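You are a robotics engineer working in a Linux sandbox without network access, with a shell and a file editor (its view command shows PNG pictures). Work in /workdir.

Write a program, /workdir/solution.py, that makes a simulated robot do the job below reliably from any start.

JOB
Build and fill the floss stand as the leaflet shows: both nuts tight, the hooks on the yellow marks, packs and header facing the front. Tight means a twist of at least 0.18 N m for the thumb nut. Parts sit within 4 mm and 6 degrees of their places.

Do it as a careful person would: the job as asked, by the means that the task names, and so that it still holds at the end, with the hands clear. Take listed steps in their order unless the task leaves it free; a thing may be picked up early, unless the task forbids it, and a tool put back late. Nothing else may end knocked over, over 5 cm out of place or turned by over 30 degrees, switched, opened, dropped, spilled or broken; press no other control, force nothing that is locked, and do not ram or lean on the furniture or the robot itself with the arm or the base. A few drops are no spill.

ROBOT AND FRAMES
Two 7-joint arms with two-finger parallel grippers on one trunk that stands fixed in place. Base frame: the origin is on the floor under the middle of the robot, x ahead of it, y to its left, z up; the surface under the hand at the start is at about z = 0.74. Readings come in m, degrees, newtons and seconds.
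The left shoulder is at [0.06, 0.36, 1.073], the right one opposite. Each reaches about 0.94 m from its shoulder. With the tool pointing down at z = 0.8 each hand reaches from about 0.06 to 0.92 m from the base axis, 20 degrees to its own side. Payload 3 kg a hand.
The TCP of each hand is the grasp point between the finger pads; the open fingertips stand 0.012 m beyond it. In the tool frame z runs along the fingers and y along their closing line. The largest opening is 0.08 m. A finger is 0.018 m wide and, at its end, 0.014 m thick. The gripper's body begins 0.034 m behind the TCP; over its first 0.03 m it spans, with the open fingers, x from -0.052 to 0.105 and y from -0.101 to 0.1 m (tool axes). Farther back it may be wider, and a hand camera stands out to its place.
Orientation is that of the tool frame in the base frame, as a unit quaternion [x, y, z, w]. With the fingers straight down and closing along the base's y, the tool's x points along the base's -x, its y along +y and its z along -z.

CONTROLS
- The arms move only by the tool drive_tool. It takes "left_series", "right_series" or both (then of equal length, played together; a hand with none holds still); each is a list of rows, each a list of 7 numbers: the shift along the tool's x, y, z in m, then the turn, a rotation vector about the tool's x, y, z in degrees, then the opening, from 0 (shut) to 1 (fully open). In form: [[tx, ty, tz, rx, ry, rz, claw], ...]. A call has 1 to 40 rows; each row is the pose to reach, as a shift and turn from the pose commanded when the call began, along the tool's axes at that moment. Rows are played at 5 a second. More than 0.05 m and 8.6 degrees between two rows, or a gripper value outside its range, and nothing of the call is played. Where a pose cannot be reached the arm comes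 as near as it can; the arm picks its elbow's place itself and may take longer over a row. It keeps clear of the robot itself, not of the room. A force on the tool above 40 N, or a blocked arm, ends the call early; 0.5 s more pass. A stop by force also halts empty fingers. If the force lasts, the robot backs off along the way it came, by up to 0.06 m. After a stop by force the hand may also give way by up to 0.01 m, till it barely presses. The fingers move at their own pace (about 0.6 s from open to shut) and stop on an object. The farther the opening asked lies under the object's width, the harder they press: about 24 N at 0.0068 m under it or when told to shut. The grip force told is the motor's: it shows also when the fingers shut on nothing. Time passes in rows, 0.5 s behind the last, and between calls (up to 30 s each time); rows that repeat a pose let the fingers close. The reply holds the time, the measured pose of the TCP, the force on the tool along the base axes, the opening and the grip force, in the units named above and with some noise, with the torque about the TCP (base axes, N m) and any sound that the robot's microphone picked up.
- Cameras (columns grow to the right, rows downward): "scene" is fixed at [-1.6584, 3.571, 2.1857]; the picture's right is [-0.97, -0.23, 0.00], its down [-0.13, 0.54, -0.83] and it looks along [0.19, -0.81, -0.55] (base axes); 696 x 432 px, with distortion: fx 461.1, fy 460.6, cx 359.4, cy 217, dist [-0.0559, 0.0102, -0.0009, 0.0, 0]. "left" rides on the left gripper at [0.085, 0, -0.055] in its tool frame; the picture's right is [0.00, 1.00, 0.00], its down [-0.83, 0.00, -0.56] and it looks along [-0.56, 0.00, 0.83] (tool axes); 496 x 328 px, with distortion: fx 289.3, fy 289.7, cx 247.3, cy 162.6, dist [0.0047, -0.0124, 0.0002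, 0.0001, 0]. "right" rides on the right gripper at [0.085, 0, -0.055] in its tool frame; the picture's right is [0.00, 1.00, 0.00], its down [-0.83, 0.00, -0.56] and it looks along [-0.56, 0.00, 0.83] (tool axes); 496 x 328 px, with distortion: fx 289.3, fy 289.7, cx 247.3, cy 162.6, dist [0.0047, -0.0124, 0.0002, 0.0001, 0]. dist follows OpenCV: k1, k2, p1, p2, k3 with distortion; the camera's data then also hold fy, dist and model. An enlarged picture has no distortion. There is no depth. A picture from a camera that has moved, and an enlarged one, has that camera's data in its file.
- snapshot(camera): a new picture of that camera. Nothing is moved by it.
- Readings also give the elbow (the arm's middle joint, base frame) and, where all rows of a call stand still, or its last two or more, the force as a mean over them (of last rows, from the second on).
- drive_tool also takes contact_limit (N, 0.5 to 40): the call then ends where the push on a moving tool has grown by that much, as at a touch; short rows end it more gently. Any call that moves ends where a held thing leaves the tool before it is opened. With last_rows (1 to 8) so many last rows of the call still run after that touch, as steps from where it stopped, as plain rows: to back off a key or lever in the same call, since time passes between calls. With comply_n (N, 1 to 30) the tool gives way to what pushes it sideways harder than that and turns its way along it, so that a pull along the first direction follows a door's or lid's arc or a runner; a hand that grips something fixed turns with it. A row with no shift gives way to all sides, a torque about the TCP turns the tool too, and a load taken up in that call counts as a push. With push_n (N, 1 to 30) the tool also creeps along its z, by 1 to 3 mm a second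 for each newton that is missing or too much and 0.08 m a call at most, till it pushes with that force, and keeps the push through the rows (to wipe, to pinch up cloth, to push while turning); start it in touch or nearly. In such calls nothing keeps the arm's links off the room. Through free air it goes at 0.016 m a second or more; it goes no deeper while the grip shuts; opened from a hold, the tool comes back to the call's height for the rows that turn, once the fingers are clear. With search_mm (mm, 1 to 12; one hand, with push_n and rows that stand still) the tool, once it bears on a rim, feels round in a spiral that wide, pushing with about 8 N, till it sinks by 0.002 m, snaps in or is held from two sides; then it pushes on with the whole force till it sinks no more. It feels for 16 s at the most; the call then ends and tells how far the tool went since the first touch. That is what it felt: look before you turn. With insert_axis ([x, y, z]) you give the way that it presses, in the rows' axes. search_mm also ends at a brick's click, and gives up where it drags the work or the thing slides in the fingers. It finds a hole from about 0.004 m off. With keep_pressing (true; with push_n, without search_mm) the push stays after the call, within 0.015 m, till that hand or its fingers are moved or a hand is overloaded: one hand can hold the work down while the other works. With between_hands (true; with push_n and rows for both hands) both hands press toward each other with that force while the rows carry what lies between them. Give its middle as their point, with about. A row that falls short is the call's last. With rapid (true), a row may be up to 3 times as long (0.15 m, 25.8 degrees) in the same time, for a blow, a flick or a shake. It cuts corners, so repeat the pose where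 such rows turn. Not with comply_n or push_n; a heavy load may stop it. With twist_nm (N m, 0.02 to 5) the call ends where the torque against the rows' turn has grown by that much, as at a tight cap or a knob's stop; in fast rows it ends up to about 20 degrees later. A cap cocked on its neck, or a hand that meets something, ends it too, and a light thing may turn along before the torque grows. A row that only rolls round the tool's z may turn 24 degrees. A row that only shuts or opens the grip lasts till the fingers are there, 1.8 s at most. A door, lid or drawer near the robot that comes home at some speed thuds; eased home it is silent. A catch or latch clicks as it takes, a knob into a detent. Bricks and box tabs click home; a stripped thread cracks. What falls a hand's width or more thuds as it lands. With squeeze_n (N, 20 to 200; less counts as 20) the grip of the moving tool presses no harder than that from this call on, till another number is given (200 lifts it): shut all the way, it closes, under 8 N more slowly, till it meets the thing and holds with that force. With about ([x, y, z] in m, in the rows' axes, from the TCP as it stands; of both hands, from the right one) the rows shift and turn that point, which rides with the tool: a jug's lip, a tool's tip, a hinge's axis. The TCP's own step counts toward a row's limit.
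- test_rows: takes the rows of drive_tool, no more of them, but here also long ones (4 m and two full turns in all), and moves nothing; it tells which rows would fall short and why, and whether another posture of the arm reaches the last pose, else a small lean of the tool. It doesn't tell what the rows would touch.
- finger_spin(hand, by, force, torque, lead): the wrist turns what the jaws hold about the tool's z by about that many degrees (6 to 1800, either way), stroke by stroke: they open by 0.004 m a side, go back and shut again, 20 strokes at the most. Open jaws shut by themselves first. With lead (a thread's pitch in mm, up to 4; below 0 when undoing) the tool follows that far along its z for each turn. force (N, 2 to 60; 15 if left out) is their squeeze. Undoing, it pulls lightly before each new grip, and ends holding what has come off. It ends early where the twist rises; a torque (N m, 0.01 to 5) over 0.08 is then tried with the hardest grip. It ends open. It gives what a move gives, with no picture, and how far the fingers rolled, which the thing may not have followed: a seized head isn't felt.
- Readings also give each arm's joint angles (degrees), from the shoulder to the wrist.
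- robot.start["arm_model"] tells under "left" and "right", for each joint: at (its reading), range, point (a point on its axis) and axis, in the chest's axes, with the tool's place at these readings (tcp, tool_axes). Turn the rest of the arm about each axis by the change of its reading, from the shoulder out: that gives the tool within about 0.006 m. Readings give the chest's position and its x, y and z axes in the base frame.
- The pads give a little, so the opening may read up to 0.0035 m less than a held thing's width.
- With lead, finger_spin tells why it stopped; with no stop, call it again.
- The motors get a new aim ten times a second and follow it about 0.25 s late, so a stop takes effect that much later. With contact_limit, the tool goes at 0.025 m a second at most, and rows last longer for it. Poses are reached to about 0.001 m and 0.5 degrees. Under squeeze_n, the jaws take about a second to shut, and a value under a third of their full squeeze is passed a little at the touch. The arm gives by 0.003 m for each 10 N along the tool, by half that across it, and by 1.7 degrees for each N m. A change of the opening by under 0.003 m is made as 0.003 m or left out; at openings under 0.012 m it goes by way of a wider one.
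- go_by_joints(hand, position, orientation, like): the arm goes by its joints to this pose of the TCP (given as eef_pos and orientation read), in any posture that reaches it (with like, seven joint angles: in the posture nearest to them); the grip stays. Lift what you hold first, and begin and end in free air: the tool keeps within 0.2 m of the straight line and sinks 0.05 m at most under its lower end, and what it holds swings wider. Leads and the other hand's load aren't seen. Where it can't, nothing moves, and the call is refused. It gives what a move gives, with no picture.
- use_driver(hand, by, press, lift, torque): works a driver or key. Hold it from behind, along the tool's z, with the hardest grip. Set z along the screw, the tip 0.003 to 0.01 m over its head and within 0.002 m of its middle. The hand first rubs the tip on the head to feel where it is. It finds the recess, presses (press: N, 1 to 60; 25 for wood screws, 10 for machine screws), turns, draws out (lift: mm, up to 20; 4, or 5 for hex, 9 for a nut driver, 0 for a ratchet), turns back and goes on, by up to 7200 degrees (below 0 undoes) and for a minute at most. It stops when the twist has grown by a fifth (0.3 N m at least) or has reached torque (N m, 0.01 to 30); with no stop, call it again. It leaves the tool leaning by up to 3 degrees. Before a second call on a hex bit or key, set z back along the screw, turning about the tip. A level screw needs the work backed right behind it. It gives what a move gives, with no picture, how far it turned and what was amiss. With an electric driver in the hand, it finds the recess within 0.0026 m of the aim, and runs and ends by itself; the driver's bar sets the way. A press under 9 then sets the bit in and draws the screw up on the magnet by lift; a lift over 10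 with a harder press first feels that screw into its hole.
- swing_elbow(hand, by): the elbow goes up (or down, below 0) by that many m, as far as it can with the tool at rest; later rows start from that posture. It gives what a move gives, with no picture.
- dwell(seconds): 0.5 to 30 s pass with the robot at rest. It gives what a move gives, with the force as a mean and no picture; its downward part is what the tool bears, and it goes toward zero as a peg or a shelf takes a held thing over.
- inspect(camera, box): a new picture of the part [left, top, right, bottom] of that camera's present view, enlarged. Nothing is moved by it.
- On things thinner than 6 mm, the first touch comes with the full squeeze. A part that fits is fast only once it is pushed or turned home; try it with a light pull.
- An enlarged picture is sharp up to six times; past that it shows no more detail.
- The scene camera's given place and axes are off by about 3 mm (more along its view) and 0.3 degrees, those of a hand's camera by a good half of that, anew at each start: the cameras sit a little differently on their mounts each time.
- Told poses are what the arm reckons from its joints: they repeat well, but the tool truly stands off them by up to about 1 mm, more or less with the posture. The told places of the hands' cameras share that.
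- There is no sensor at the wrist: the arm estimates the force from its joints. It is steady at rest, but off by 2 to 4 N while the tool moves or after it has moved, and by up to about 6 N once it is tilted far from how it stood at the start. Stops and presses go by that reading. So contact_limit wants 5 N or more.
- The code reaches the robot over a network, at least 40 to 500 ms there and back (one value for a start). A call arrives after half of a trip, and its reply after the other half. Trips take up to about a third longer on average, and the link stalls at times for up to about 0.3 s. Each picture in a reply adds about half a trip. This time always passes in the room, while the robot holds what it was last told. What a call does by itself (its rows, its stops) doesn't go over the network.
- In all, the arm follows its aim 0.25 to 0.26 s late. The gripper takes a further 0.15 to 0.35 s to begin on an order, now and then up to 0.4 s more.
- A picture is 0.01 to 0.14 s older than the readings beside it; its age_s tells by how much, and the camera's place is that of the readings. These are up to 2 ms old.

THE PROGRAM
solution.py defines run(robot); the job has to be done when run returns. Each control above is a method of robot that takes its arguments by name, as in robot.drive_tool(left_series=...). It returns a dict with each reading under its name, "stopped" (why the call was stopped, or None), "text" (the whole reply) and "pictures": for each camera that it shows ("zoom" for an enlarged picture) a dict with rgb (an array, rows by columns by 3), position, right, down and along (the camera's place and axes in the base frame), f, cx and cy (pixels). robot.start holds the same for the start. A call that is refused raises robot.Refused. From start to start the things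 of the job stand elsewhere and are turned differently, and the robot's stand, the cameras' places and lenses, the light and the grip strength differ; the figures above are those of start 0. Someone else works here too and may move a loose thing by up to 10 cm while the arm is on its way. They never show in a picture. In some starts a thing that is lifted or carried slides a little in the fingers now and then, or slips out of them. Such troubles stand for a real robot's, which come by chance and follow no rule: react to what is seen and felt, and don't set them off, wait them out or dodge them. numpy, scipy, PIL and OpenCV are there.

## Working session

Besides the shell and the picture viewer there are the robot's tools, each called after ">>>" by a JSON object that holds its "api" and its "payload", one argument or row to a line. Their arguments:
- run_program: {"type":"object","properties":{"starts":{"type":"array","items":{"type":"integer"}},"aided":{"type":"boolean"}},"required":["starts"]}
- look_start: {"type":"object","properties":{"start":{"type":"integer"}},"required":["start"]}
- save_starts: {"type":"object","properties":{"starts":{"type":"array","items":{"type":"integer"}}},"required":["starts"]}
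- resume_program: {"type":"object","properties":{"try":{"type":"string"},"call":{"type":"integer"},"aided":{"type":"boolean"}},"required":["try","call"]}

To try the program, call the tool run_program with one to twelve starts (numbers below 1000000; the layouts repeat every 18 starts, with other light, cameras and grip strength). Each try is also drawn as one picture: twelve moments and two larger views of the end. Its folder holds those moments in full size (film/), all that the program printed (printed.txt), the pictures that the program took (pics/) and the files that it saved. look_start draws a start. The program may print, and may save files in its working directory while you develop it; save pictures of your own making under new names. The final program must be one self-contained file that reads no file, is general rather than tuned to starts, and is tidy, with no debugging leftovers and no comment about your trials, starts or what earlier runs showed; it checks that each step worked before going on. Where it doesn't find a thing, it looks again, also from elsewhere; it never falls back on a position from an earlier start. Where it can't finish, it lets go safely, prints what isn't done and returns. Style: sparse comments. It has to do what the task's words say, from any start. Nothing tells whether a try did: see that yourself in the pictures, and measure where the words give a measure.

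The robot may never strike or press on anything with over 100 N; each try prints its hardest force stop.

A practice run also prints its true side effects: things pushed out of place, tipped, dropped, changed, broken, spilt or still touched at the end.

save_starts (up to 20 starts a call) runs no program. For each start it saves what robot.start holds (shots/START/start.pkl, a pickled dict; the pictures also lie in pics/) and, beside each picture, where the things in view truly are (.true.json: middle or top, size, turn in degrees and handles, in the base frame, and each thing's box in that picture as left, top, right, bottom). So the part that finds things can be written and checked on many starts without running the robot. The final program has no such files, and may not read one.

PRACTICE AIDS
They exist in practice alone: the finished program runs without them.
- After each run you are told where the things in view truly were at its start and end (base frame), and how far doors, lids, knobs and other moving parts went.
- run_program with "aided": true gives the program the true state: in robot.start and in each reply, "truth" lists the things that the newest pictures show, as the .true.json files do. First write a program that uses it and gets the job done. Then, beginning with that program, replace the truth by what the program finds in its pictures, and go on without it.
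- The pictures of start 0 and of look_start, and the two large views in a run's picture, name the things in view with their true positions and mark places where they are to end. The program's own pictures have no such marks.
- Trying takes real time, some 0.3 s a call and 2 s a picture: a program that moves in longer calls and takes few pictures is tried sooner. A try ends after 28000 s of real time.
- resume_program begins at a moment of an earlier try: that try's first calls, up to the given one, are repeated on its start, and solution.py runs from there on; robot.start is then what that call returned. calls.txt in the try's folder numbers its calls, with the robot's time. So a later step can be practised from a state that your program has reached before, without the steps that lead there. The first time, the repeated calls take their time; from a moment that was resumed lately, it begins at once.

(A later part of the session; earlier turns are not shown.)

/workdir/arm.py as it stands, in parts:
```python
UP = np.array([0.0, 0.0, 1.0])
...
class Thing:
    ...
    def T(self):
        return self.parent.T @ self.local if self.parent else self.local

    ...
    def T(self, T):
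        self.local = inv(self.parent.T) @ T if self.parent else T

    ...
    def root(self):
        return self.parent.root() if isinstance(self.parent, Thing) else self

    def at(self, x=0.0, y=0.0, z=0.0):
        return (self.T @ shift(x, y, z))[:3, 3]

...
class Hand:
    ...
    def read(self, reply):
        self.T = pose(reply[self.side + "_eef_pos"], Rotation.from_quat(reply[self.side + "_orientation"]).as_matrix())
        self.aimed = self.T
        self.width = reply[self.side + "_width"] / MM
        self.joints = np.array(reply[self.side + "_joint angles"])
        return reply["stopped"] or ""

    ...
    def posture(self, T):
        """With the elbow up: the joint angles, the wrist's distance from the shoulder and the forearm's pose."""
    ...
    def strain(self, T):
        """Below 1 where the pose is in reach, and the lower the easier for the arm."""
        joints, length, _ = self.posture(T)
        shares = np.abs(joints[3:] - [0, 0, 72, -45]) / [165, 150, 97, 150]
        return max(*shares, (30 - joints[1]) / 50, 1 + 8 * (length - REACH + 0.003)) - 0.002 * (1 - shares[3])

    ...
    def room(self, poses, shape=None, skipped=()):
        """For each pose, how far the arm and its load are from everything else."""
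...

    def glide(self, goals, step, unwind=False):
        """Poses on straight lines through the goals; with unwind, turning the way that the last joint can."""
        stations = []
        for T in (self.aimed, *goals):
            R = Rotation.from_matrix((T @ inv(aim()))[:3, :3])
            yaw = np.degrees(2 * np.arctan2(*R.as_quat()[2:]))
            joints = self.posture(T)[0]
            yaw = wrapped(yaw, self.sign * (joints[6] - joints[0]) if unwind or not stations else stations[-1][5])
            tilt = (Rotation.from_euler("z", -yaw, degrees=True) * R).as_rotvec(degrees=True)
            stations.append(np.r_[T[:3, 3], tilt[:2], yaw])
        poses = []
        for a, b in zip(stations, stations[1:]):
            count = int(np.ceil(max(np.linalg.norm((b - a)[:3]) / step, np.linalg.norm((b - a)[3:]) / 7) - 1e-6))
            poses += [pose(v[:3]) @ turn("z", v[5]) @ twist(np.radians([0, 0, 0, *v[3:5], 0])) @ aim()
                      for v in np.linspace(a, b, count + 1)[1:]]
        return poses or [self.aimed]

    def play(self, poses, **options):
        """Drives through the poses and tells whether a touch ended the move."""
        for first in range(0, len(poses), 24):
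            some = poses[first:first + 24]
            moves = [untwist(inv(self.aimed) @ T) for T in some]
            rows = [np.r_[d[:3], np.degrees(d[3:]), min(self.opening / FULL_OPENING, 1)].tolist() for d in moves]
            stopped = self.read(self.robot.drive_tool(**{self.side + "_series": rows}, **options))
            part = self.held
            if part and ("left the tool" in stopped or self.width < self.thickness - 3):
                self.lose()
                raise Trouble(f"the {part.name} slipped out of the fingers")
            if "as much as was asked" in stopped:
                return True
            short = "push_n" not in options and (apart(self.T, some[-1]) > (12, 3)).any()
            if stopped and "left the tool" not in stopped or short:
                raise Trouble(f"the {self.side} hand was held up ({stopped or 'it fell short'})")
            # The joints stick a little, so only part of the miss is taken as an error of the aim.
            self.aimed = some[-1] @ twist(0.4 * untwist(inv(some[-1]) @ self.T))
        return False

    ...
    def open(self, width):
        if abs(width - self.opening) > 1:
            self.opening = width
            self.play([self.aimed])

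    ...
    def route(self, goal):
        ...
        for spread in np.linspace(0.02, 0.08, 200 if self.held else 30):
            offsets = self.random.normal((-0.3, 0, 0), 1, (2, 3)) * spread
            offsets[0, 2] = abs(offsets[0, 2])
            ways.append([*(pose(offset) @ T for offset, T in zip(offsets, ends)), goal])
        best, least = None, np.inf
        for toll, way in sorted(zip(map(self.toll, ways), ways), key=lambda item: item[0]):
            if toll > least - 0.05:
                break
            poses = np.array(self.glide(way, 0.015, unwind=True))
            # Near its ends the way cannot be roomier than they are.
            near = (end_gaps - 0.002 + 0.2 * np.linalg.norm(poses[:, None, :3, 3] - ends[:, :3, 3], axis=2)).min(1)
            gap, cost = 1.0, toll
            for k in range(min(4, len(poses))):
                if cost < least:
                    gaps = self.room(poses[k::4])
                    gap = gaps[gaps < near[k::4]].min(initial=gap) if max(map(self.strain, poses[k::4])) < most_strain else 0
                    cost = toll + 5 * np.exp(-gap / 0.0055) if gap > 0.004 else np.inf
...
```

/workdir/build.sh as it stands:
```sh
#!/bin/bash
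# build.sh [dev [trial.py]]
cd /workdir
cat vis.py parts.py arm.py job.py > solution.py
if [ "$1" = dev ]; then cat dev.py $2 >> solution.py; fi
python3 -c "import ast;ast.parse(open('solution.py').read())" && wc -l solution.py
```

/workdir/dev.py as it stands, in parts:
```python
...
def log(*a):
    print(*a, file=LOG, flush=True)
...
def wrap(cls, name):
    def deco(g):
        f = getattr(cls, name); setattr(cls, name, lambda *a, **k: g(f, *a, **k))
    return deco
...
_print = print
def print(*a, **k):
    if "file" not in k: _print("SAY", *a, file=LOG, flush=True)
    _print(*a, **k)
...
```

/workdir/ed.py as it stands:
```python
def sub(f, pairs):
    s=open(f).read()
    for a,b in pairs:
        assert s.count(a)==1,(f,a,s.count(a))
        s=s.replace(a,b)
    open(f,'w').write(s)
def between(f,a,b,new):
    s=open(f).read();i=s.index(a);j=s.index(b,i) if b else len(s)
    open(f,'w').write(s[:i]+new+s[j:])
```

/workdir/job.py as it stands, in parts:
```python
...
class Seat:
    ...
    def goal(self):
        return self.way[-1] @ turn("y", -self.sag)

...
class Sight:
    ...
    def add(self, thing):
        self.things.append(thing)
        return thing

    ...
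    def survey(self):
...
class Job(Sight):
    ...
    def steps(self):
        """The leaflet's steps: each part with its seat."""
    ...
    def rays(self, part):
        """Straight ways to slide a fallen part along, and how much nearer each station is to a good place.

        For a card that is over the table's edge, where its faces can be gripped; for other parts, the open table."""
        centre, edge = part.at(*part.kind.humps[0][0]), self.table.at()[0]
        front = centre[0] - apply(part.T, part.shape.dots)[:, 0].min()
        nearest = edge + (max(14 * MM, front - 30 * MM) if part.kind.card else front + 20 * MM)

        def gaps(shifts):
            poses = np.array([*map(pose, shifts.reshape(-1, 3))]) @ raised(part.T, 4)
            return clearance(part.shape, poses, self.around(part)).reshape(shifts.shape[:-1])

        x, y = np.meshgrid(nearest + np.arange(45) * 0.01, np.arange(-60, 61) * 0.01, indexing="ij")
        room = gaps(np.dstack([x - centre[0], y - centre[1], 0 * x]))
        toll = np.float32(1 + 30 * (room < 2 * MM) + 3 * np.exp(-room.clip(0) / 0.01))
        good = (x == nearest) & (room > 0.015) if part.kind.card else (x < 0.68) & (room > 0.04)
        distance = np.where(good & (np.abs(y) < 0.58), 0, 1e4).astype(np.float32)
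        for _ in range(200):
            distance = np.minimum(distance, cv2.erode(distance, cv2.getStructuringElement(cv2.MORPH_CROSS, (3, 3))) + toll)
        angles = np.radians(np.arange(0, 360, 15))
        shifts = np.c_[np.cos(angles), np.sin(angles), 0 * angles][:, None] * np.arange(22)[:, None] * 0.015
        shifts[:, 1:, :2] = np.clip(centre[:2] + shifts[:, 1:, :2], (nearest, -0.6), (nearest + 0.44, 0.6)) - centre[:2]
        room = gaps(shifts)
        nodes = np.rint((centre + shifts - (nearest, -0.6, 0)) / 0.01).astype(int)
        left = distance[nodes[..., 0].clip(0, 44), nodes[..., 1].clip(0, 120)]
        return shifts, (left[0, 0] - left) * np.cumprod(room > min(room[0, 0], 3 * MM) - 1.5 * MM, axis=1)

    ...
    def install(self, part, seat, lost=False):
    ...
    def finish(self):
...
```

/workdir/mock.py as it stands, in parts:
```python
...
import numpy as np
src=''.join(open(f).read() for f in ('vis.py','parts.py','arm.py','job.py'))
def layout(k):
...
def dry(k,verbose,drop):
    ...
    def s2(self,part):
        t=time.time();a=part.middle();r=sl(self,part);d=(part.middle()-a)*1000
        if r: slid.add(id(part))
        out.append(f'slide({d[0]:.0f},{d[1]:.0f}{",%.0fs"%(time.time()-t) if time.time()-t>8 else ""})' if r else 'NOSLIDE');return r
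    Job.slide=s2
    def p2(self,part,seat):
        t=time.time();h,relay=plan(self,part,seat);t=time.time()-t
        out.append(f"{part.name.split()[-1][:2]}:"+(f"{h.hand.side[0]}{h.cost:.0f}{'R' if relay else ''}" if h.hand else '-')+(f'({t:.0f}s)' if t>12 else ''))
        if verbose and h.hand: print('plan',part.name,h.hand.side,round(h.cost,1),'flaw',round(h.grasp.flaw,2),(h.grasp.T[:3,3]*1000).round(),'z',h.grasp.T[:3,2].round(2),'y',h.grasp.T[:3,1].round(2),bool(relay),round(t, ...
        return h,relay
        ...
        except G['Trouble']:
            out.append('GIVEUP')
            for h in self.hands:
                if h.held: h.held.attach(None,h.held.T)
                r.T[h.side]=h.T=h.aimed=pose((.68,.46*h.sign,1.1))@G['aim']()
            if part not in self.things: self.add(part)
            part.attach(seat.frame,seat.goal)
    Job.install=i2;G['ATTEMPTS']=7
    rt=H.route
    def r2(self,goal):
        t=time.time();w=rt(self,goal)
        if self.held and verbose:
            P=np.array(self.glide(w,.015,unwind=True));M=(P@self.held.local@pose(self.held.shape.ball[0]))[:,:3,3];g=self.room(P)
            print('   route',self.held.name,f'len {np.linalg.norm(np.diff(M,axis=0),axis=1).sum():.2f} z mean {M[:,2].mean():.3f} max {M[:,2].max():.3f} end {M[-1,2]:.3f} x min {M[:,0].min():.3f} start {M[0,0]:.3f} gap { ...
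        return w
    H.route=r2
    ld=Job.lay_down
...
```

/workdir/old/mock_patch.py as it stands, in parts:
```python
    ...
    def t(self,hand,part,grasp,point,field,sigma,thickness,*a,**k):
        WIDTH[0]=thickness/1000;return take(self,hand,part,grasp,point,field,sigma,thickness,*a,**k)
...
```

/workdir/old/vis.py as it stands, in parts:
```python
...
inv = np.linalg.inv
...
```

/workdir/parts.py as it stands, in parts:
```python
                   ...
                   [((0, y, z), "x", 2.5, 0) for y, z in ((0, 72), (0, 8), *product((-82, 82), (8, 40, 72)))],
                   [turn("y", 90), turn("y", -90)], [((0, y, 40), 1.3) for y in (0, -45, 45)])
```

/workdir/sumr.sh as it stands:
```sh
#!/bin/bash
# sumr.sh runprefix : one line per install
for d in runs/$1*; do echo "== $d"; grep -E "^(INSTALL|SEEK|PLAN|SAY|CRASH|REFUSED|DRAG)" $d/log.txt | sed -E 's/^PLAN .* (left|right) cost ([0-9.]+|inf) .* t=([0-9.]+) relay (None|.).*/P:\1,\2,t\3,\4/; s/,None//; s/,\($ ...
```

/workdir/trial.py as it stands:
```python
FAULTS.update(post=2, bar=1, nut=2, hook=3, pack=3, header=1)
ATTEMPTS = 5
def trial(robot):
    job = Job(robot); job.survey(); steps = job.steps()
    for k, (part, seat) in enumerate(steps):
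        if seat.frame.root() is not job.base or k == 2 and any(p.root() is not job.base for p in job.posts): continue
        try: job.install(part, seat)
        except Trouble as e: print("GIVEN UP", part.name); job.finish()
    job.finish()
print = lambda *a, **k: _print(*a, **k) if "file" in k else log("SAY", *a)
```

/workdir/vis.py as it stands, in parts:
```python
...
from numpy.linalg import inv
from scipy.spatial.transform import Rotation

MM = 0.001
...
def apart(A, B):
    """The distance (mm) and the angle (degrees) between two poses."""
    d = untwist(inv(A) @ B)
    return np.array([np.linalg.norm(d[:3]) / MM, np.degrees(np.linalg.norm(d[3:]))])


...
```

```bash
cd /workdir && python3 - <<'E'
from ed import *
sub('mock.py',[('''        t=time.time();w=rt(self,goal)
''','''        t=time.time()
        try: w=rt(self,goal)
        except G['Trouble']:
            if not DUMP:
                DUMP.append(1);print('NOWAY',self.side,(self.T[:3,3]*1000).round(),self.posture(self.T)[0].round(),round(self.strain(self.T),2),'->',(goal[:3,3]*1000).round(),self.posture(goal)[0].round(),round(self.strain(goal),2),(self.room([self.T,goal])*1000).round())
                for P in self.glide([G['raised'](self.T,100),G['raised'](goal,50),goal],.06,unwind=True)[::3]: print('    ',(P[:3,3]*1000).round(),self.posture(P)[0].round(),round(self.strain(P),2),round(self.room([P])[0]*1000))
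            raise
'''),("    rt=H.route","    rt=H.route;DUMP=[]"),
("if r: slid.add(id(part))","if r: slid.add(id(part))\n        elif verbose: print([(t.name,(t.at()*1000).round()[:2].tolist(),round(G['heading'](t.T)),round(G['clearance'](part.shape,[part.T],[(t.shape,t.T)])[0]*1000)) for t in self.things if G['clearance'](part.shape,[part.T],[(t.shape,t.T)])[0]<.05],self.rays(part)[1].max())")])
E
(OMP_NUM_THREADS=1 timeout 550 python3 mock.py -d1 -opack -oheader 0 4 > v/m1.txt 2>&1 & OMP_NUM_THREADS=1 timeout 550 python3 mock.py -d1 -v -onut -ohook -opost 1 5 2>&1 | grep -vE "^(plan|   route|   vant)" | uniq > v/m2.txt; wait; cat v/m1.txt v/m2.txt | grep -vE "^[0-9]" | cut -c1-220)
```

```text
NOWAY right [ 506. -215.  785.] [  37.   40.    0.  147. -133.   94.   94.] 0.92 -> [665. -94. 910.] [ 23.  26.   0. 111.  21.  33. -85.] 0.67 [26.  6.]
     [ 506. -215.  835.] [  37.   29.    0.  152. -134.   91.   90.] 0.92 48
     [ 530. -196.  896.] [  30.   11.    0.  152. -139.   64.   79.] 0.93 50
     [ 567. -168.  913.] [ 34.  27.   0. 146.  36. -53. -87.] 1.28 50
     [ 604. -140.  931.] [  32.   17.    0.  138.   45.  -19. -103.] 0.94 30
     [ 640. -113.  948.] [ 24.  16.   0. 125.  12.  16. -77.] 0.76 16
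     [665. -94. 910.] [ 23.  26.   0. 111.  21.  33. -85.] 0.67 6
NOWAY right [ 572. -240.  810.] [ 13.  23.   0. 132.   0.  25. -77.] 0.8 -> [ 452. -236.  755.] [  41.   46.    0.  151. -131.  101.  102.] 0.98 [43. 37.]
     [ 572. -240.  860.] [ 13.  16.   0. 132.   0.  31. -77.] 0.8 50
     [ 553. -239.  894.] [ 13.   7.   0. 144. -13.  15. -64.] 0.87 50
     [ 526. -238.  870.] [ 27.  16.   0. 155.  37. -27. -99.] 1.01 50
     [ 498. -237.  845.] [ 29.  35.   0. 157.  29. -66. -81.] 1.42 47
     [ 470. -236.  821.] [  31.   21.    0.  160. -143.   76.   89.] 0.97 34
     [ 452. -236.  755.] [  41.   46.    0.  151. -131.  101.  102.] 0.98 37
NOWAY right [ 591.   17. 1040.] [ 24.  14.   0. 123. 110.  60.  28.] 0.74 -> [765. 125. 925.] [ 37.  54.   0.  69. -86.  31. -74.] 0.65 [50. 12.]
     [ 591.   17. 1090.] [ 25.   9.   0. 122. 108.  58.  34.] 0.74 50
     [ 600.   22. 1131.] [ 21.  12.   0. 112.  91.  70.  45.] 0.68 50
     [ 614.   31. 1119.] [18. 27.  0. 92. 76. 90. 49.] 0.63 50
     [ 627.   39. 1106.] [ 18.  49.   0.  58.  68. 112.  55.] 0.83 50
     [ 640.   47. 1093.] [ 20.  68.   0.  27.  64. 134.  59.] 1.51 50
     [ 654.   56. 1081.] [ 24.  67.   0.  27.  49. 148.  43.] 2.13 50
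     [ 667.   64. 1068.] [ 30.  67.   0.  27.  23. 156.  16.] 2.57 50
     [ 680.   72. 1055.] [ 37.  67.   0.  27. -11. 156. -19.] 2.71 49
     [ 694.   81. 1043.] [ 43.  68.   0.  27. -37. 146. -46.] 2.54 -9
     [ 707.   89. 1030.] [ 47.  70.   0.  27. -51. 132. -62.] 2.17 13
     [ 720.   97. 1017.] [ 48.  71.   0.  27. -58. 114. -73.] 1.7 10
     [ 734.  106. 1005.] [ 48.  72.   0.  27. -62.  94. -81.] 1.21 33
     [747. 114. 992.] [ 44.  55.   0.  58. -69.  65. -77.] 0.82 50
     [761. 122. 979.] [ 39.  49.   0.  71. -78.  40. -78.] 0.62 50
[('post block', [830.0, 254.0], -11, 3), ('hook holder', [736.0, 276.0], 8, 5), ('hook', [745.0, 214.0], 8, 11), ('hook', [736.0, 276.0], 8, 21), ('nut', [779.0, 235.0], 89, 0)] 102.10697174072266
NOWAY right [663. -38. 892.] [  45.   48.    0.   96.  -94.   87. -127.] 0.62 -> [ 680. -460. 1100.] [-9. 13.  0. 97.  0. 70. -9.] 0.59 [23. 50.]
     [663. -38. 942.] [  45.   42.    0.   99.  -94.   87. -130.] 0.62 16
     [ 664.  -61. 1001.] [  44.   38.    0.   94.  -82.   92. -138.] 0.62 -39
     [ 665.  -96. 1014.] [  41.   42.    0.   81.  -66.  102. -142.] 0.65 -61
     [ 666. -132. 1027.] [  37.   48.    0.   65.  -54.  113. -142.] 0.72 -48
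     [ 668. -167. 1040.] [  31.   56.    0.   45.  -43.  126. -139.] 0.97 -23
     [ 669. -202. 1053.] [  25.   63.    0.   27.  -32.  137. -131.] 1.12 17
     [ 671. -237. 1067.] [  17.   60.    0.   27.  -16.  139. -113.] 1.14 50
     [ 672. -272. 1080.] [  9.  55.   0.  31.  -3. 134. -94.] 1.03 50
     [ 674. -308. 1093.] [  3.  38.   0.  58.   6. 116. -79.] 0.83 50
     [ 675. -343. 1106.] [ -2.  28.   0.  72.  10. 103. -66.] 0.59 50
     [ 677. -378. 1119.] [ -5.  20.   0.  83.  11.  91. -51.] 0.5 50
     [ 678. -413. 1132.] [ -8.  15.   0.  89.   8.  82. -35.] 0.54 50
     [ 680. -448. 1146.] [ -9.  12.   0.  91.   2.  77. -16.] 0.55 50
```

```bash
cd /workdir && python3 - <<'E'
from ed import *
between('arm.py','    def glide(self','    def play(self','''    def turns(self, A, B, shares):
        """The tool's turns at shares of the way from A to B, with the joints turning evenly."""
        first, last = (self.posture(T)[0] for T in (A, B))
        j = (first + np.outer([0, 1, *shares], last - first)).T
        R = (Rotation.from_euler("ZY", np.c_[-self.sign * j[0], j[1] + j[3]], degrees=True)
             * Rotation.from_euler("ZYZ", np.c_[-self.sign * j[4], j[5], -self.sign * j[6]], degrees=True))
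        errors = (R[:2].inv() * Rotation.from_matrix([A[:3, :3], B[:3, :3]])).as_rotvec()
        return R[2:] * Rotation.from_rotvec(np.c_[1 - shares, shares] @ errors)

    def glide(self, goals, step):
        """Poses on straight lines through the goals."""
        poses = []
        for A, B in zip([self.aimed, *goals], goals):
            distance, sweep = apart(A, B)
            by_joints = sweep > 20
            if by_joints:
                R = self.turns(A, B, np.linspace(0, 1, 31))
                sweep = 30 * np.degrees((R[:-1].inv() * R[1:]).magnitude().max())
            shares = np.linspace(0, 1, 1 + int(np.ceil(max(distance * MM / step, sweep / 7) - 1e-6)))[1:]
            if len(shares):
                R = self.turns(A, B, shares) if by_joints else Slerp([0, 1], Rotation.from_matrix([A[:3, :3], B[:3, :3]]))(shares)
                poses += map(pose, A[:3, 3] + np.outer(shares, B[:3, 3] - A[:3, 3]), R.as_matrix())
        return poses or [self.aimed]

''')
s=open('arm.py').read().replace(', unwind=True','');open('arm.py','w').write(s)
s=open('mock.py').read().replace(',unwind=True','');open('mock.py','w').write(s)
sub('vis.py',[('import Rotation','import Rotation, Slerp')])
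sub('arm.py',[('by_joints = sweep > 20','by_joints = sweep > 5 and np.abs(self.posture(A)[0] - self.posture(B)[0]).max() > 25')])
sub('parts.py',[('[((0, y, 40), 1.3) for y in (0, -45, 45)]','[((0, y, z), 1.3) for y, z in ((0, 40), *product((-40, 40, -76, 76), (14, 40, 66)))]')])
E
(OMP_NUM_THREADS=1 timeout 570 python3 mock.py -d1 -opack -oheader 0 2 4 6 8 10 12 > v/m1.txt 2>&1 & OMP_NUM_THREADS=1 timeout 570 python3 mock.py -d1 -onut -ohook -opost 1 3 7 9 > v/m2.txt 2>&1; wait; cat v/m1.txt v/m2.txt | grep -v "^    " | sed -E 's/(( [a-z]+:- NOSLIDE ![a-z ]+reached))\1+/\1+/g' | cut -c1-420)
```

```text
0 114 29 24s | pa:r1 <r1 609,-210> pa:- slide(-43,-12) pa:r3 | pa:r1 <r1 579,-191> pa:l9 | pa:r1 <r1 564,-174> pa:r2 | he:r2 <r1 787,-97> he:- slide(14,4) he:- NOSLIDE !header cannot be reached+ GIVEUP OK
2 136 32 24s | pa:l0 <r1 582,-120> pa:- slide(-23,87) pa:r2 | pa:r1 <r1 596,-35> pa:- slide(-31,116) pa:r2 | pa:r1 <r1 562,-46> pa:l3 | he:r2 <r1 720,-14> he:- slide(-162,0) he:l4 OK
4 112 29 30s | pa:r0 <r1 575,-55> pa:l7 | pa:r1 <r1 639,-286> pa:- slide(-78,-45) pa:l2 | pa:r0 <r1 596,-167> pa:- slide(-31,116) pa:r2 | he:r2 <r0 895,-87> he:- NOSLIDE !header cannot be reached+ GIVEUP OK
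6 116 29 31s | pa:r1 <r1 568,-214> pa:l1 | pa:r1 <r1 594,-171> pa:- slide(-29,-8) pa:r3 | pa:r1 <r1 573,33> pa:r3 | he:r1 <r1 765,-118> he:- slide(-14,4) he:- slide(15,26) he:- NOSLIDE !header cannot be reached+ GIVEUP OK
8 125 30 38s | pa:r1 <r1 579,-161> pa:r9 | pa:r1 <r1 570,79> pa:l4 | pa:r1 <r0 612,-173> pa:- slide(-50,30) pa:l3R | he:r2 <r1 738,-86> he:- slide(8,29) he:- NOSLIDE !header cannot be reached+ GIVEUP OK
10 93 26 28s | pa:r1 <r1 644,-116> pa:- slide(-84,-53) pa:r2 | pa:r0 <r0 720,-16> pa:- NOSLIDE !blue pack cannot be reached+ GIVEUP | pa:r0 <r1 579,-98> pa:- slide(-16,58) pa:r3 | he:r6 <r0 849,-49> he:- NOSLIDE !header cannot be reached+ GIVEUP OK
12 166 33 32s | pa:r1 <r1 584,42> pa:- slide(-19,72) pa:l2 | pa:r1 <r1 583,-184> pa:- slide(-23,87) pa:l1 | pa:r1 <r1 587,-81> pa:- slide(-27,101) pa:l2 | he:r1 <r0 867,-113> he:- slide(21,-21) he:- slide(0,-165) he:- slide(0,-285) he:- slide(-315,0) he:r4R OK
1 247 61 58s | po:l3 <r0 872,69> po:l8R | po:l0 <r0 862,169> po:l5R | nu:l1 <r0 762,167> nu:l3 lay nu:l1 | nu:l8 lay <r2 841,342> nu:l5R | ho:l3 <r4 667,11> ho:l4R | ho:l3 <r2 638,266> ho:l2 | ho:l3 <r1 615,302> ho:l4R | OK
3 254 62 67s | po:l3 <r0 730,-97> po:r6R | po:l1 <r0 855,134> po:l9R | nu:l3 <r2 815,336> nu:l6 lay nu:r4R | nu:l3 lay <r2 631,133> nu:l4R | ho:l3 <r4 725,-62> ho:l4R | ho:l2 <r1 649,136> ho:l4R | ho:l3 <r2 648,341> ho:l3 | OK
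7 221 58 54s | po:l4 <r0 743,54> po:r5 | po:l0 <r0 742,200> po:l2 | nu:l1 <r1 752,368> nu:l5 lay nu:l1 | nu:l2 lay <r2 668,260> nu:l5R | ho:r3 <r0 624,35> ho:r4 | ho:l3 <r0 688,86> ho:l9 | ho:l3 <r4 594,365> ho:l4R | OK
9 215 57 52s | po:l3 <r0 746,45> po:l4 | po:l1 <r0 789,167> po:l11R slide(-43,159) po:l5 | nu:l1 <r0 714,329> nu:l2 | nu:l2 lay <r0 723,255> nu:l1 lay nu:r1 | ho:r4 <r4 617,212> ho:l4R | ho:l3 <r2 660,12> ho:r4 | ho:l3 <r2 647,169> ho:l3 | OK
```

```bash
cd /workdir && python3 - <<'E'
from ed import *
sub('job.py',[("return shifts, (left[0, 0] - left) * np.cumprod(","return shifts, (left[0, 0] - left - 0.15 * np.arange(22)) * np.cumprod(")])
E
cat > trial0.py <<'E'
ATTEMPTS = 7
class Gone(Exception): pass
@wrap(Sight, "seek")
def _(f, self, part, seat):
    try: return f(self, part, seat)
    except Trouble: raise Gone()
def trial(robot):
    job = Job(robot); job.survey(); steps = job.steps()
    for k, (part, seat) in enumerate(steps):
        if k in SKIP or seat.frame.root() is not job.base or k == 2 and any(p.root() is not job.base for p in job.posts): continue
        try: job.install(part, seat)
        except (Trouble, Gone) as e:
            print("GIVEN UP"); job.finish()
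            if any(h.held for h in job.hands): return
    job.finish()
print = lambda *a, **k: _print(*a, **k) if "file" in k else log("SAY", *a)
E
(cat trial0.py; echo "FAULTS.update(pack=3, header=1); SKIP = (3, 4)") > trial.py; sed -i 's/s\/slipped out/s\/^PLAN .* none\/P:-\/; s\/slipped out/' sumr.sh; ./build.sh dev trial.py
```

```text
1721 solution.py
```

>>> {"api": "run_program", "payload": {
  "starts": [72,74,77],
  "aided": true
}}

```text
start 72: the program ran to its end; ended at 1385 s after 531 calls; force stops 1, the hardest at 40 N; side effects: none; picture: runs/028_start72/film.png
truly, at the start (base frame, m): stand post middle [0.855, 0.17, 0.831], turned -97.0 degrees; stand post middle [0.846, 0.105, 0.831], turned -97.0 degrees; cross bar middle [0.562, -0.005, 0.759], turned -89.0 degrees; display hook middle [0.641, 0.353, 0.78], turned -114.0 degrees; display hook middle [0.616, 0.296, 0.78], turned -114.0 degrees; display hook middle [0.59, 0.24, 0.78], turned -114.0 degrees; mint floss pack middle [0.65, -0.321, 0.8], turned -121.0 degrees; waxed floss pack middle [0.609, -0.39, 0.8], turned -121.0 degrees; berry floss pack middle [0.691, -0.252, 0.8], turned -121.0 degrees; header card middle [0.84, -0.263, 0.784], turned -90.0 degrees; thumb nut middle [0.752, 0.23, 0.748], turned -121.0 degrees; thumb nut middle [0.832, 0.354, 0.748], turned -110.0 degrees; hook holder middle [0.64, 0.285, 0.76], turned -114.0 degrees; pack holder middle [0.657, -0.325, 0.75], turned -121.0 degrees; post block middle [0.85, 0.138, 0.758], turned -97.0 degrees; stand base middle [0.725, 0.0, 0.764], turned -90.0 degrees
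truly, at the end (base frame, m): stand post middle [0.764, 0.125, 0.834], turned 180.0 degrees; stand post middle [0.765, -0.125, 0.833], turned -90.0 degrees; cross bar middle [0.763, 0.0, 0.908], turned -90.0 degrees; display hook middle [0.725, 0.076, 0.906], turned -90.0 degrees; display hook middle [0.725, 0.0, 0.906], turned -90.0 degrees; display hook middle [0.725, -0.074, 0.906], turned -90.0 degrees; mint floss pack middle [0.718, 0.075, 0.845], turned -90.0 degrees; waxed floss pack middle [0.718, 0.0, 0.845], turned -90.0 degrees; berry floss pack middle [0.719, -0.074, 0.845], turned -89.0 degrees; header card middle [0.544, -0.576, 0.741], turned -90.0 degrees; thumb nut middle [0.752, 0.23, 0.748], turned -121.0 degrees; thumb nut middle [0.832, 0.354, 0.748], turned -110.0 degrees; pack holder middle [0.656, -0.325, 0.75], turned -120.0 degrees; hook holder middle [0.64, 0.285, 0.76], turned -114.0 degrees; header holder middle [0.843, -0.264, 0.75], turned -91.0 degrees

start 74: the program ran to its end; ended at 1758 s after 603 calls; force stops 0; side effects: none; picture: runs/028_start74/film.png
truly, at the start (base frame, m): stand post middle [0.855, 0.286, 0.831], turned -63.0 degrees; stand post middle [0.885, 0.227, 0.831], turned -63.0 degrees; cross bar middle [0.609, -0.001, 0.759], turned -81.0 degrees; display hook middle [0.693, 0.372, 0.78], turned -117.0 degrees; display hook middle [0.665, 0.317, 0.78], turned -117.0 degrees; display hook middle [0.637, 0.261, 0.78], turned -117.0 degrees; mint floss pack middle [0.612, -0.302, 0.8], turned -88.0 degrees; waxed floss pack middle [0.615, -0.382, 0.8], turned -88.0 degrees; berry floss pack middle [0.61, -0.222, 0.8], turned -88.0 degrees; header card middle [0.831, -0.325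, 0.784], turned -92.0 degrees; thumb nut middle [0.849, 0.404, 0.748], turned -90.0 degrees; pack holder middle [0.62, -0.302, 0.75], turned -88.0 degrees; hook holder middle [0.689, 0.305, 0.76], turned -117.0 degrees; stand base middle [0.725, 0.0, 0.764], turned -90.0 degrees; header holder middle [0.831, -0.325, 0.75], turned -92.0 degrees; post block middle [0.87, 0.256, 0.758], turned -63.0 degrees
truly, at the end (base frame, m): stand post middle [0.765, 0.124, 0.834], turned -90.0 degrees; stand post middle [0.764, -0.126, 0.834], turned -90.0 degrees; cross bar middle [0.763, 0.0, 0.908], turned -90.0 degrees; display hook middle [0.725, 0.075, 0.906], turned -90.0 degrees; display hook middle [0.725, 0.0, 0.906], turned -90.0 degrees; display hook middle [0.725, -0.075, 0.906], turned -90.0 degrees; mint floss pack middle [0.582, 0.116, 0.747], turned -179.0 degrees; waxed floss pack middle [0.719, 0.001, 0.845], turned -90.0 degrees; berry floss pack middle [0.717, -0.075, 0.845], turned -90.0 degrees; header card middle [0.575, -0.54, 0.741], turned -66.0 degrees; thumb nut middle [0.849, 0.404, 0.748], turned -90.0 degrees; hook holder middle [0.689, 0.305, 0.76], turned -117.0 degrees; pack holder middle [0.619, -0.302, 0.75], turned -87.0 degrees; header holder middle [0.832, -0.325, 0.75], turned -92.0 degrees; post block middle [0.87, 0.256, 0.758], turned -63.0 degrees

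start 77: the program ran to its end; ended at 1465 s after 569 calls; force stops 0; side effects: none; picture: runs/028_start77/film.png
truly, at the start (base frame, m): stand post middle [0.837, 0.286, 0.831], turned -101.0 degrees; stand post middle [0.824, 0.221, 0.831], turned -101.0 degrees; cross bar middle [0.612, 0.065, 0.759], turned -95.0 degrees; display hook middle [0.69, 0.332, 0.78], turned -82.0 degrees; display hook middle [0.698, 0.27, 0.78], turned -82.0 degrees; display hook middle [0.706, 0.209, 0.78], turned -82.0 degrees; mint floss pack middle [0.719, -0.348, 0.8], turned -102.0 degrees; waxed floss pack middle [0.702, -0.426, 0.8], turned -102.0 degrees; berry floss pack middle [0.736, -0.27, 0.8], turned -102.0 degrees; header card middle [0.901, -0.251, 0.784], turned -95.0 degrees; pack holder middle [0.727, -0.35, 0.75], turned -102.0 degrees; stand base middle [0.725, 0.0, 0.764], turned -90.0 degrees; header holder middle [0.901, -0.251, 0.75], turned -95.0 degrees
truly, at the end (base frame, m): stand post middle [0.764, 0.125, 0.834], turned 180.0 degrees; stand post middle [0.764, -0.125, 0.834], turned -90.0 degrees; cross bar middle [0.763, 0.0, 0.908], turned -90.0 degrees; display hook middle [0.724, 0.074, 0.906], turned -90.0 degrees; display hook middle [0.724, 0.0, 0.906], turned -90.0 degrees; display hook middle [0.724, -0.075, 0.906], turned -90.0 degrees; mint floss pack middle [0.719, 0.074, 0.845], turned -90.0 degrees; waxed floss pack middle [0.719, 0.0, 0.845], turned -90.0 degrees; berry floss pack middle [0.718, -0.076, 0.845], turned -90.0 degrees; header card middle [0.757, 0.0, 0.952], turned 90.0 degrees; pack holder middle [0.721, -0.348, 0.75], turned -100.0 degrees; hook holder middle [0.724, 0.274, 0.76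], turned -83.0 degrees; post block middle [0.83, 0.254, 0.758], turned -101.0 degrees
```

```bash
cd /workdir; W=700 ./sumr.sh 028 | grep -vE "^(post|bar|hook) #[0-9]* P:[a-z]*,[0-9.]*,t[0-9]* $"
```

```text
== runs/028_start72

pink pack #197 P:right,0.8,t1 !slip S 1-2 at 621 -100 748 up 1.0 0.0 -0.0 err -1 0 1 tilt 90 P:- DRAG left tilt 20 by -66 0 S 3-4 at 564 -100 748 up 1.0 0.0 -0.0 err -0 1 1 tilt 90 P:left,2.5,t1 
green pack #265 P:right,1.0,t1 !slip S 5-6 at 619 -189 748 up 1.0 0.0 0.0 err -1 1 1 tilt 90 P:- DRAG left tilt 0 by -60 0 S 7-8 at 570 -190 748 up 1.0 0.0 0.0 err -1 0 1 tilt 90 P:right,4.1,t1 !did not go in P:right,0.0,t1 !did not go in P:right,0.0,t1 !did not go in P:right,0.0,t1 !did not go in P:right,0.0,t1 
blue pack #385 P:right,1.2,t1 !slip S 9-10 at 560 -327 749 up 1.0 0.0 -0.1 err -0 1 -0 tilt 95 P:right,3.0,t1 
header #429 P:right,2.0,t2.5 !slip S 11-12 at 806 -81 770 up -0.9 0.1 0.4 err -1 -1 1 tilt 64 P:- DRAG right tilt 50 by 90 -156 !hand's fingertips felt nothing S 13-14 at 813 -78 756 up -1.0 -0.1 -0.0 err -2 0 -0 tilt 90 P:- DRAG right tilt 50 by 104 -60 S 15-16 at 888 -122 753 up -1.0 -0.0 -0.3 err -3 1 -0 tilt 72 P:- DRAG right tilt 35 by 43 -159 !hand was held up (stopped in row 11 (right hand): the force on the tool passed its limit at 40 N (the readings are from after the stop); the commanded pose is now the measured one) S 17-18 at 914 -158 742 up -1.0 0.0 -0.0 err -1 0 1 tilt 90 P:- DRAG right tilt 20 by 0 -300 S 19-20 at 914 -458 742 up -1.0 0.0 -0.0 err -1 1 1 tilt 90 P:- DRAG right

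== runs/028_start74

hook #158 P:left,2.5,t3 !slip S 1-2 at 691 372 779 up 0.1 -0.0 1.0 err -1 -0 0 tilt 5 P:left,4.2,t3 
pink pack #199 P:left,0.4,t1 !slip S 3-5 at 556 -179 748 up 1.0 0.0 0.0 err -0 -0 1 tilt 90 P:left,4.4,t1 
green pack #256 P:right,1.0,t1 !slip S 6-7 at 540 -249 750 up 1.0 0.1 -0.1 err -0 -1 1 tilt 95 P:right,2.7,t1 !hand was held up (it fell short) S 8-9 at 539 -249 750 up 1.0 0.1 -0.1 err -1 -1 1 tilt 95 P:right,3.0,t1 !hand was held up (it fell short) S 10-11 at 539 -249 750 up 1.0 0.1 -0.1 err -1 -1 1 tilt 95 P:right,4.1,t1 !did not go in P:right,0.0,t1 !did not go in P:right,0.0,t1 !did not go in P:right,0.0,t1 !did not go in SAY GIVEN UP 
blue pack #372 P:right,0.9,t1 !slip S 12-13 at 546 -115 748 up 1.0 0.0 0.0 err -0 -1 1 tilt 90 P:left,1.9,t1 !hand was held up (it fell short) S 14-15 at 546 -115 748 up 1.0 0.0 0.0 err -0 -1 1 tilt 90 P:left,3.1,t1 !hand was held up (it fell short) S 16-17 at 546 -115 748 up 1.0 0.0 0.0 err -0 -1 1 tilt 90 P:left,2.8,t1 !hand was held up (it fell short) S 18-21 at 546 -115 747 up 1.0 -0.0 0.0 err -0 -1 0 tilt 90 P:left,2.8,t1 !hand was held up (it fell short) S 22-25 at 546 -115 748 up 1.0 -0.0 0.0 err 0 -1 1 tilt 90 P:left,3.5,t1 
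header #497 P:right,1.5,t2.5 !slip S 26-27 at 817 -95 747 up -1.0 0.0 -0.1 err -1 -1 -0 tilt 86 P:- DRAG right tilt 35 by 65 -38 S 28-29 at 884 -132 742 up -1.0 0.0 0.0 err -0 -1 1 tilt 90 P:- DRAG right tilt 35 by 45 -78 S 30-31 at 928 -210 742 up -1.0 0.0 0.0 err -0 -1 1 tilt 90 P:- DRAG right tilt 35 by 16 -58 S 32-33 at 943 -268 742 up -1.0 -0.0 -0.0 err -0 -1 1 tilt 90 P:- DRAG right tilt 35 by 0 -195 S 34-35 at 944 -462 742 up -1.0 -0.0 -0.0 err -1 -1 1 tilt 90 P:- DRAG right tilt 20 by -158 -138 S 36-37 at 786 -599 742 up -1.0 -0.0 0.0 err -1 -1 1 tilt 90 P:- DRAG right tilt 0 by -214 58 SAY GIVEN UP 

== runs/028_start77

hook #137 P:left,2.2,t3 !slip S 1-2 at 582 69 748 up 0.1 -1.0 0.0 err -1 0 0 tilt 90 P:left,3.8,t3,RELAY 
pink pack #227 P:right,0.5,t1 !slip S 3-4 at 609 -131 748 up 1.0 0.0 -0.0 err 0 0 1 tilt 90 P:- DRAG left tilt 0 by -51 0 S 5-6 at 561 -131 748 up 1.0 0.0 0.0 err -1 0 1 tilt 90 P:left,1.4,t1 
green pack #295 P:right,0.6,t1 !slip S 7-8 at 602 -68 748 up 1.0 0.0 -0.0 err -0 -1 1 tilt 90 P:- DRAG left tilt 0 by -45 0 S 9-10 at 563 -68 748 up 1.0 0.0 0.0 err -1 -0 1 tilt 90 P:right,6.7,t1 !did not go in P:right,0.0,t1 !did not go in P:right,0.0,t1 !did not go in P:right,0.0,t1 
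blue pack #403 P:right,0.5,t1 !slip S 11-12 at 586 -158 747 up 1.0 0.0 0.0 err 0 -0 0 tilt 90 P:- DRAG left tilt 0 by -26 15 S 13-14 at 563 -145 748 up 1.0 0.0 0.0 err -0 0 1 tilt 90 P:right,2.7,t1 
header #465 P:right,4.9,t2.5 !slip S 15-16 at 819 -184 747 up -1.0 -0.0 -0.1 err -1 -0 1 tilt 84 P:- DRAG right tilt 20 by 0 -195 S 17-18 at 820 -354 742 up -1.0 0.0 -0.0 err -0 -0 1 tilt 90 P:- DRAG right tilt 0 by -82 -246 S 19-20 at 738 -600 742 up -1.0 0.0 0.0 err -1 0 1 tilt 90 P:- DRAG right tilt 0 by -188 50 S 21-22 at 551 -550 742 up -1.0 -0.0 0.0 err 0 0 1 tilt 90 P:right,5.0,t2.5,RELAY 
```

```bash
cd /workdir && ls && wc -l vis.py parts.py arm.py job.py
```

```text
arm.py
body.py
build.sh
bundle.py
dev.py
dims.py
ed.py
fing.py
job.py
kin.py
lib0.py
m2.py
mock.py
mockall.sh
mont.py
old
parts.py
pics
runs
seg.sh
shots
solution.py
start0
sumr.sh
t_find.py
t_ik.py
trial.py
trial0.py
v
vis.py
  448 vis.py
  172 parts.py
  377 arm.py
  587 job.py
 1584 total
```

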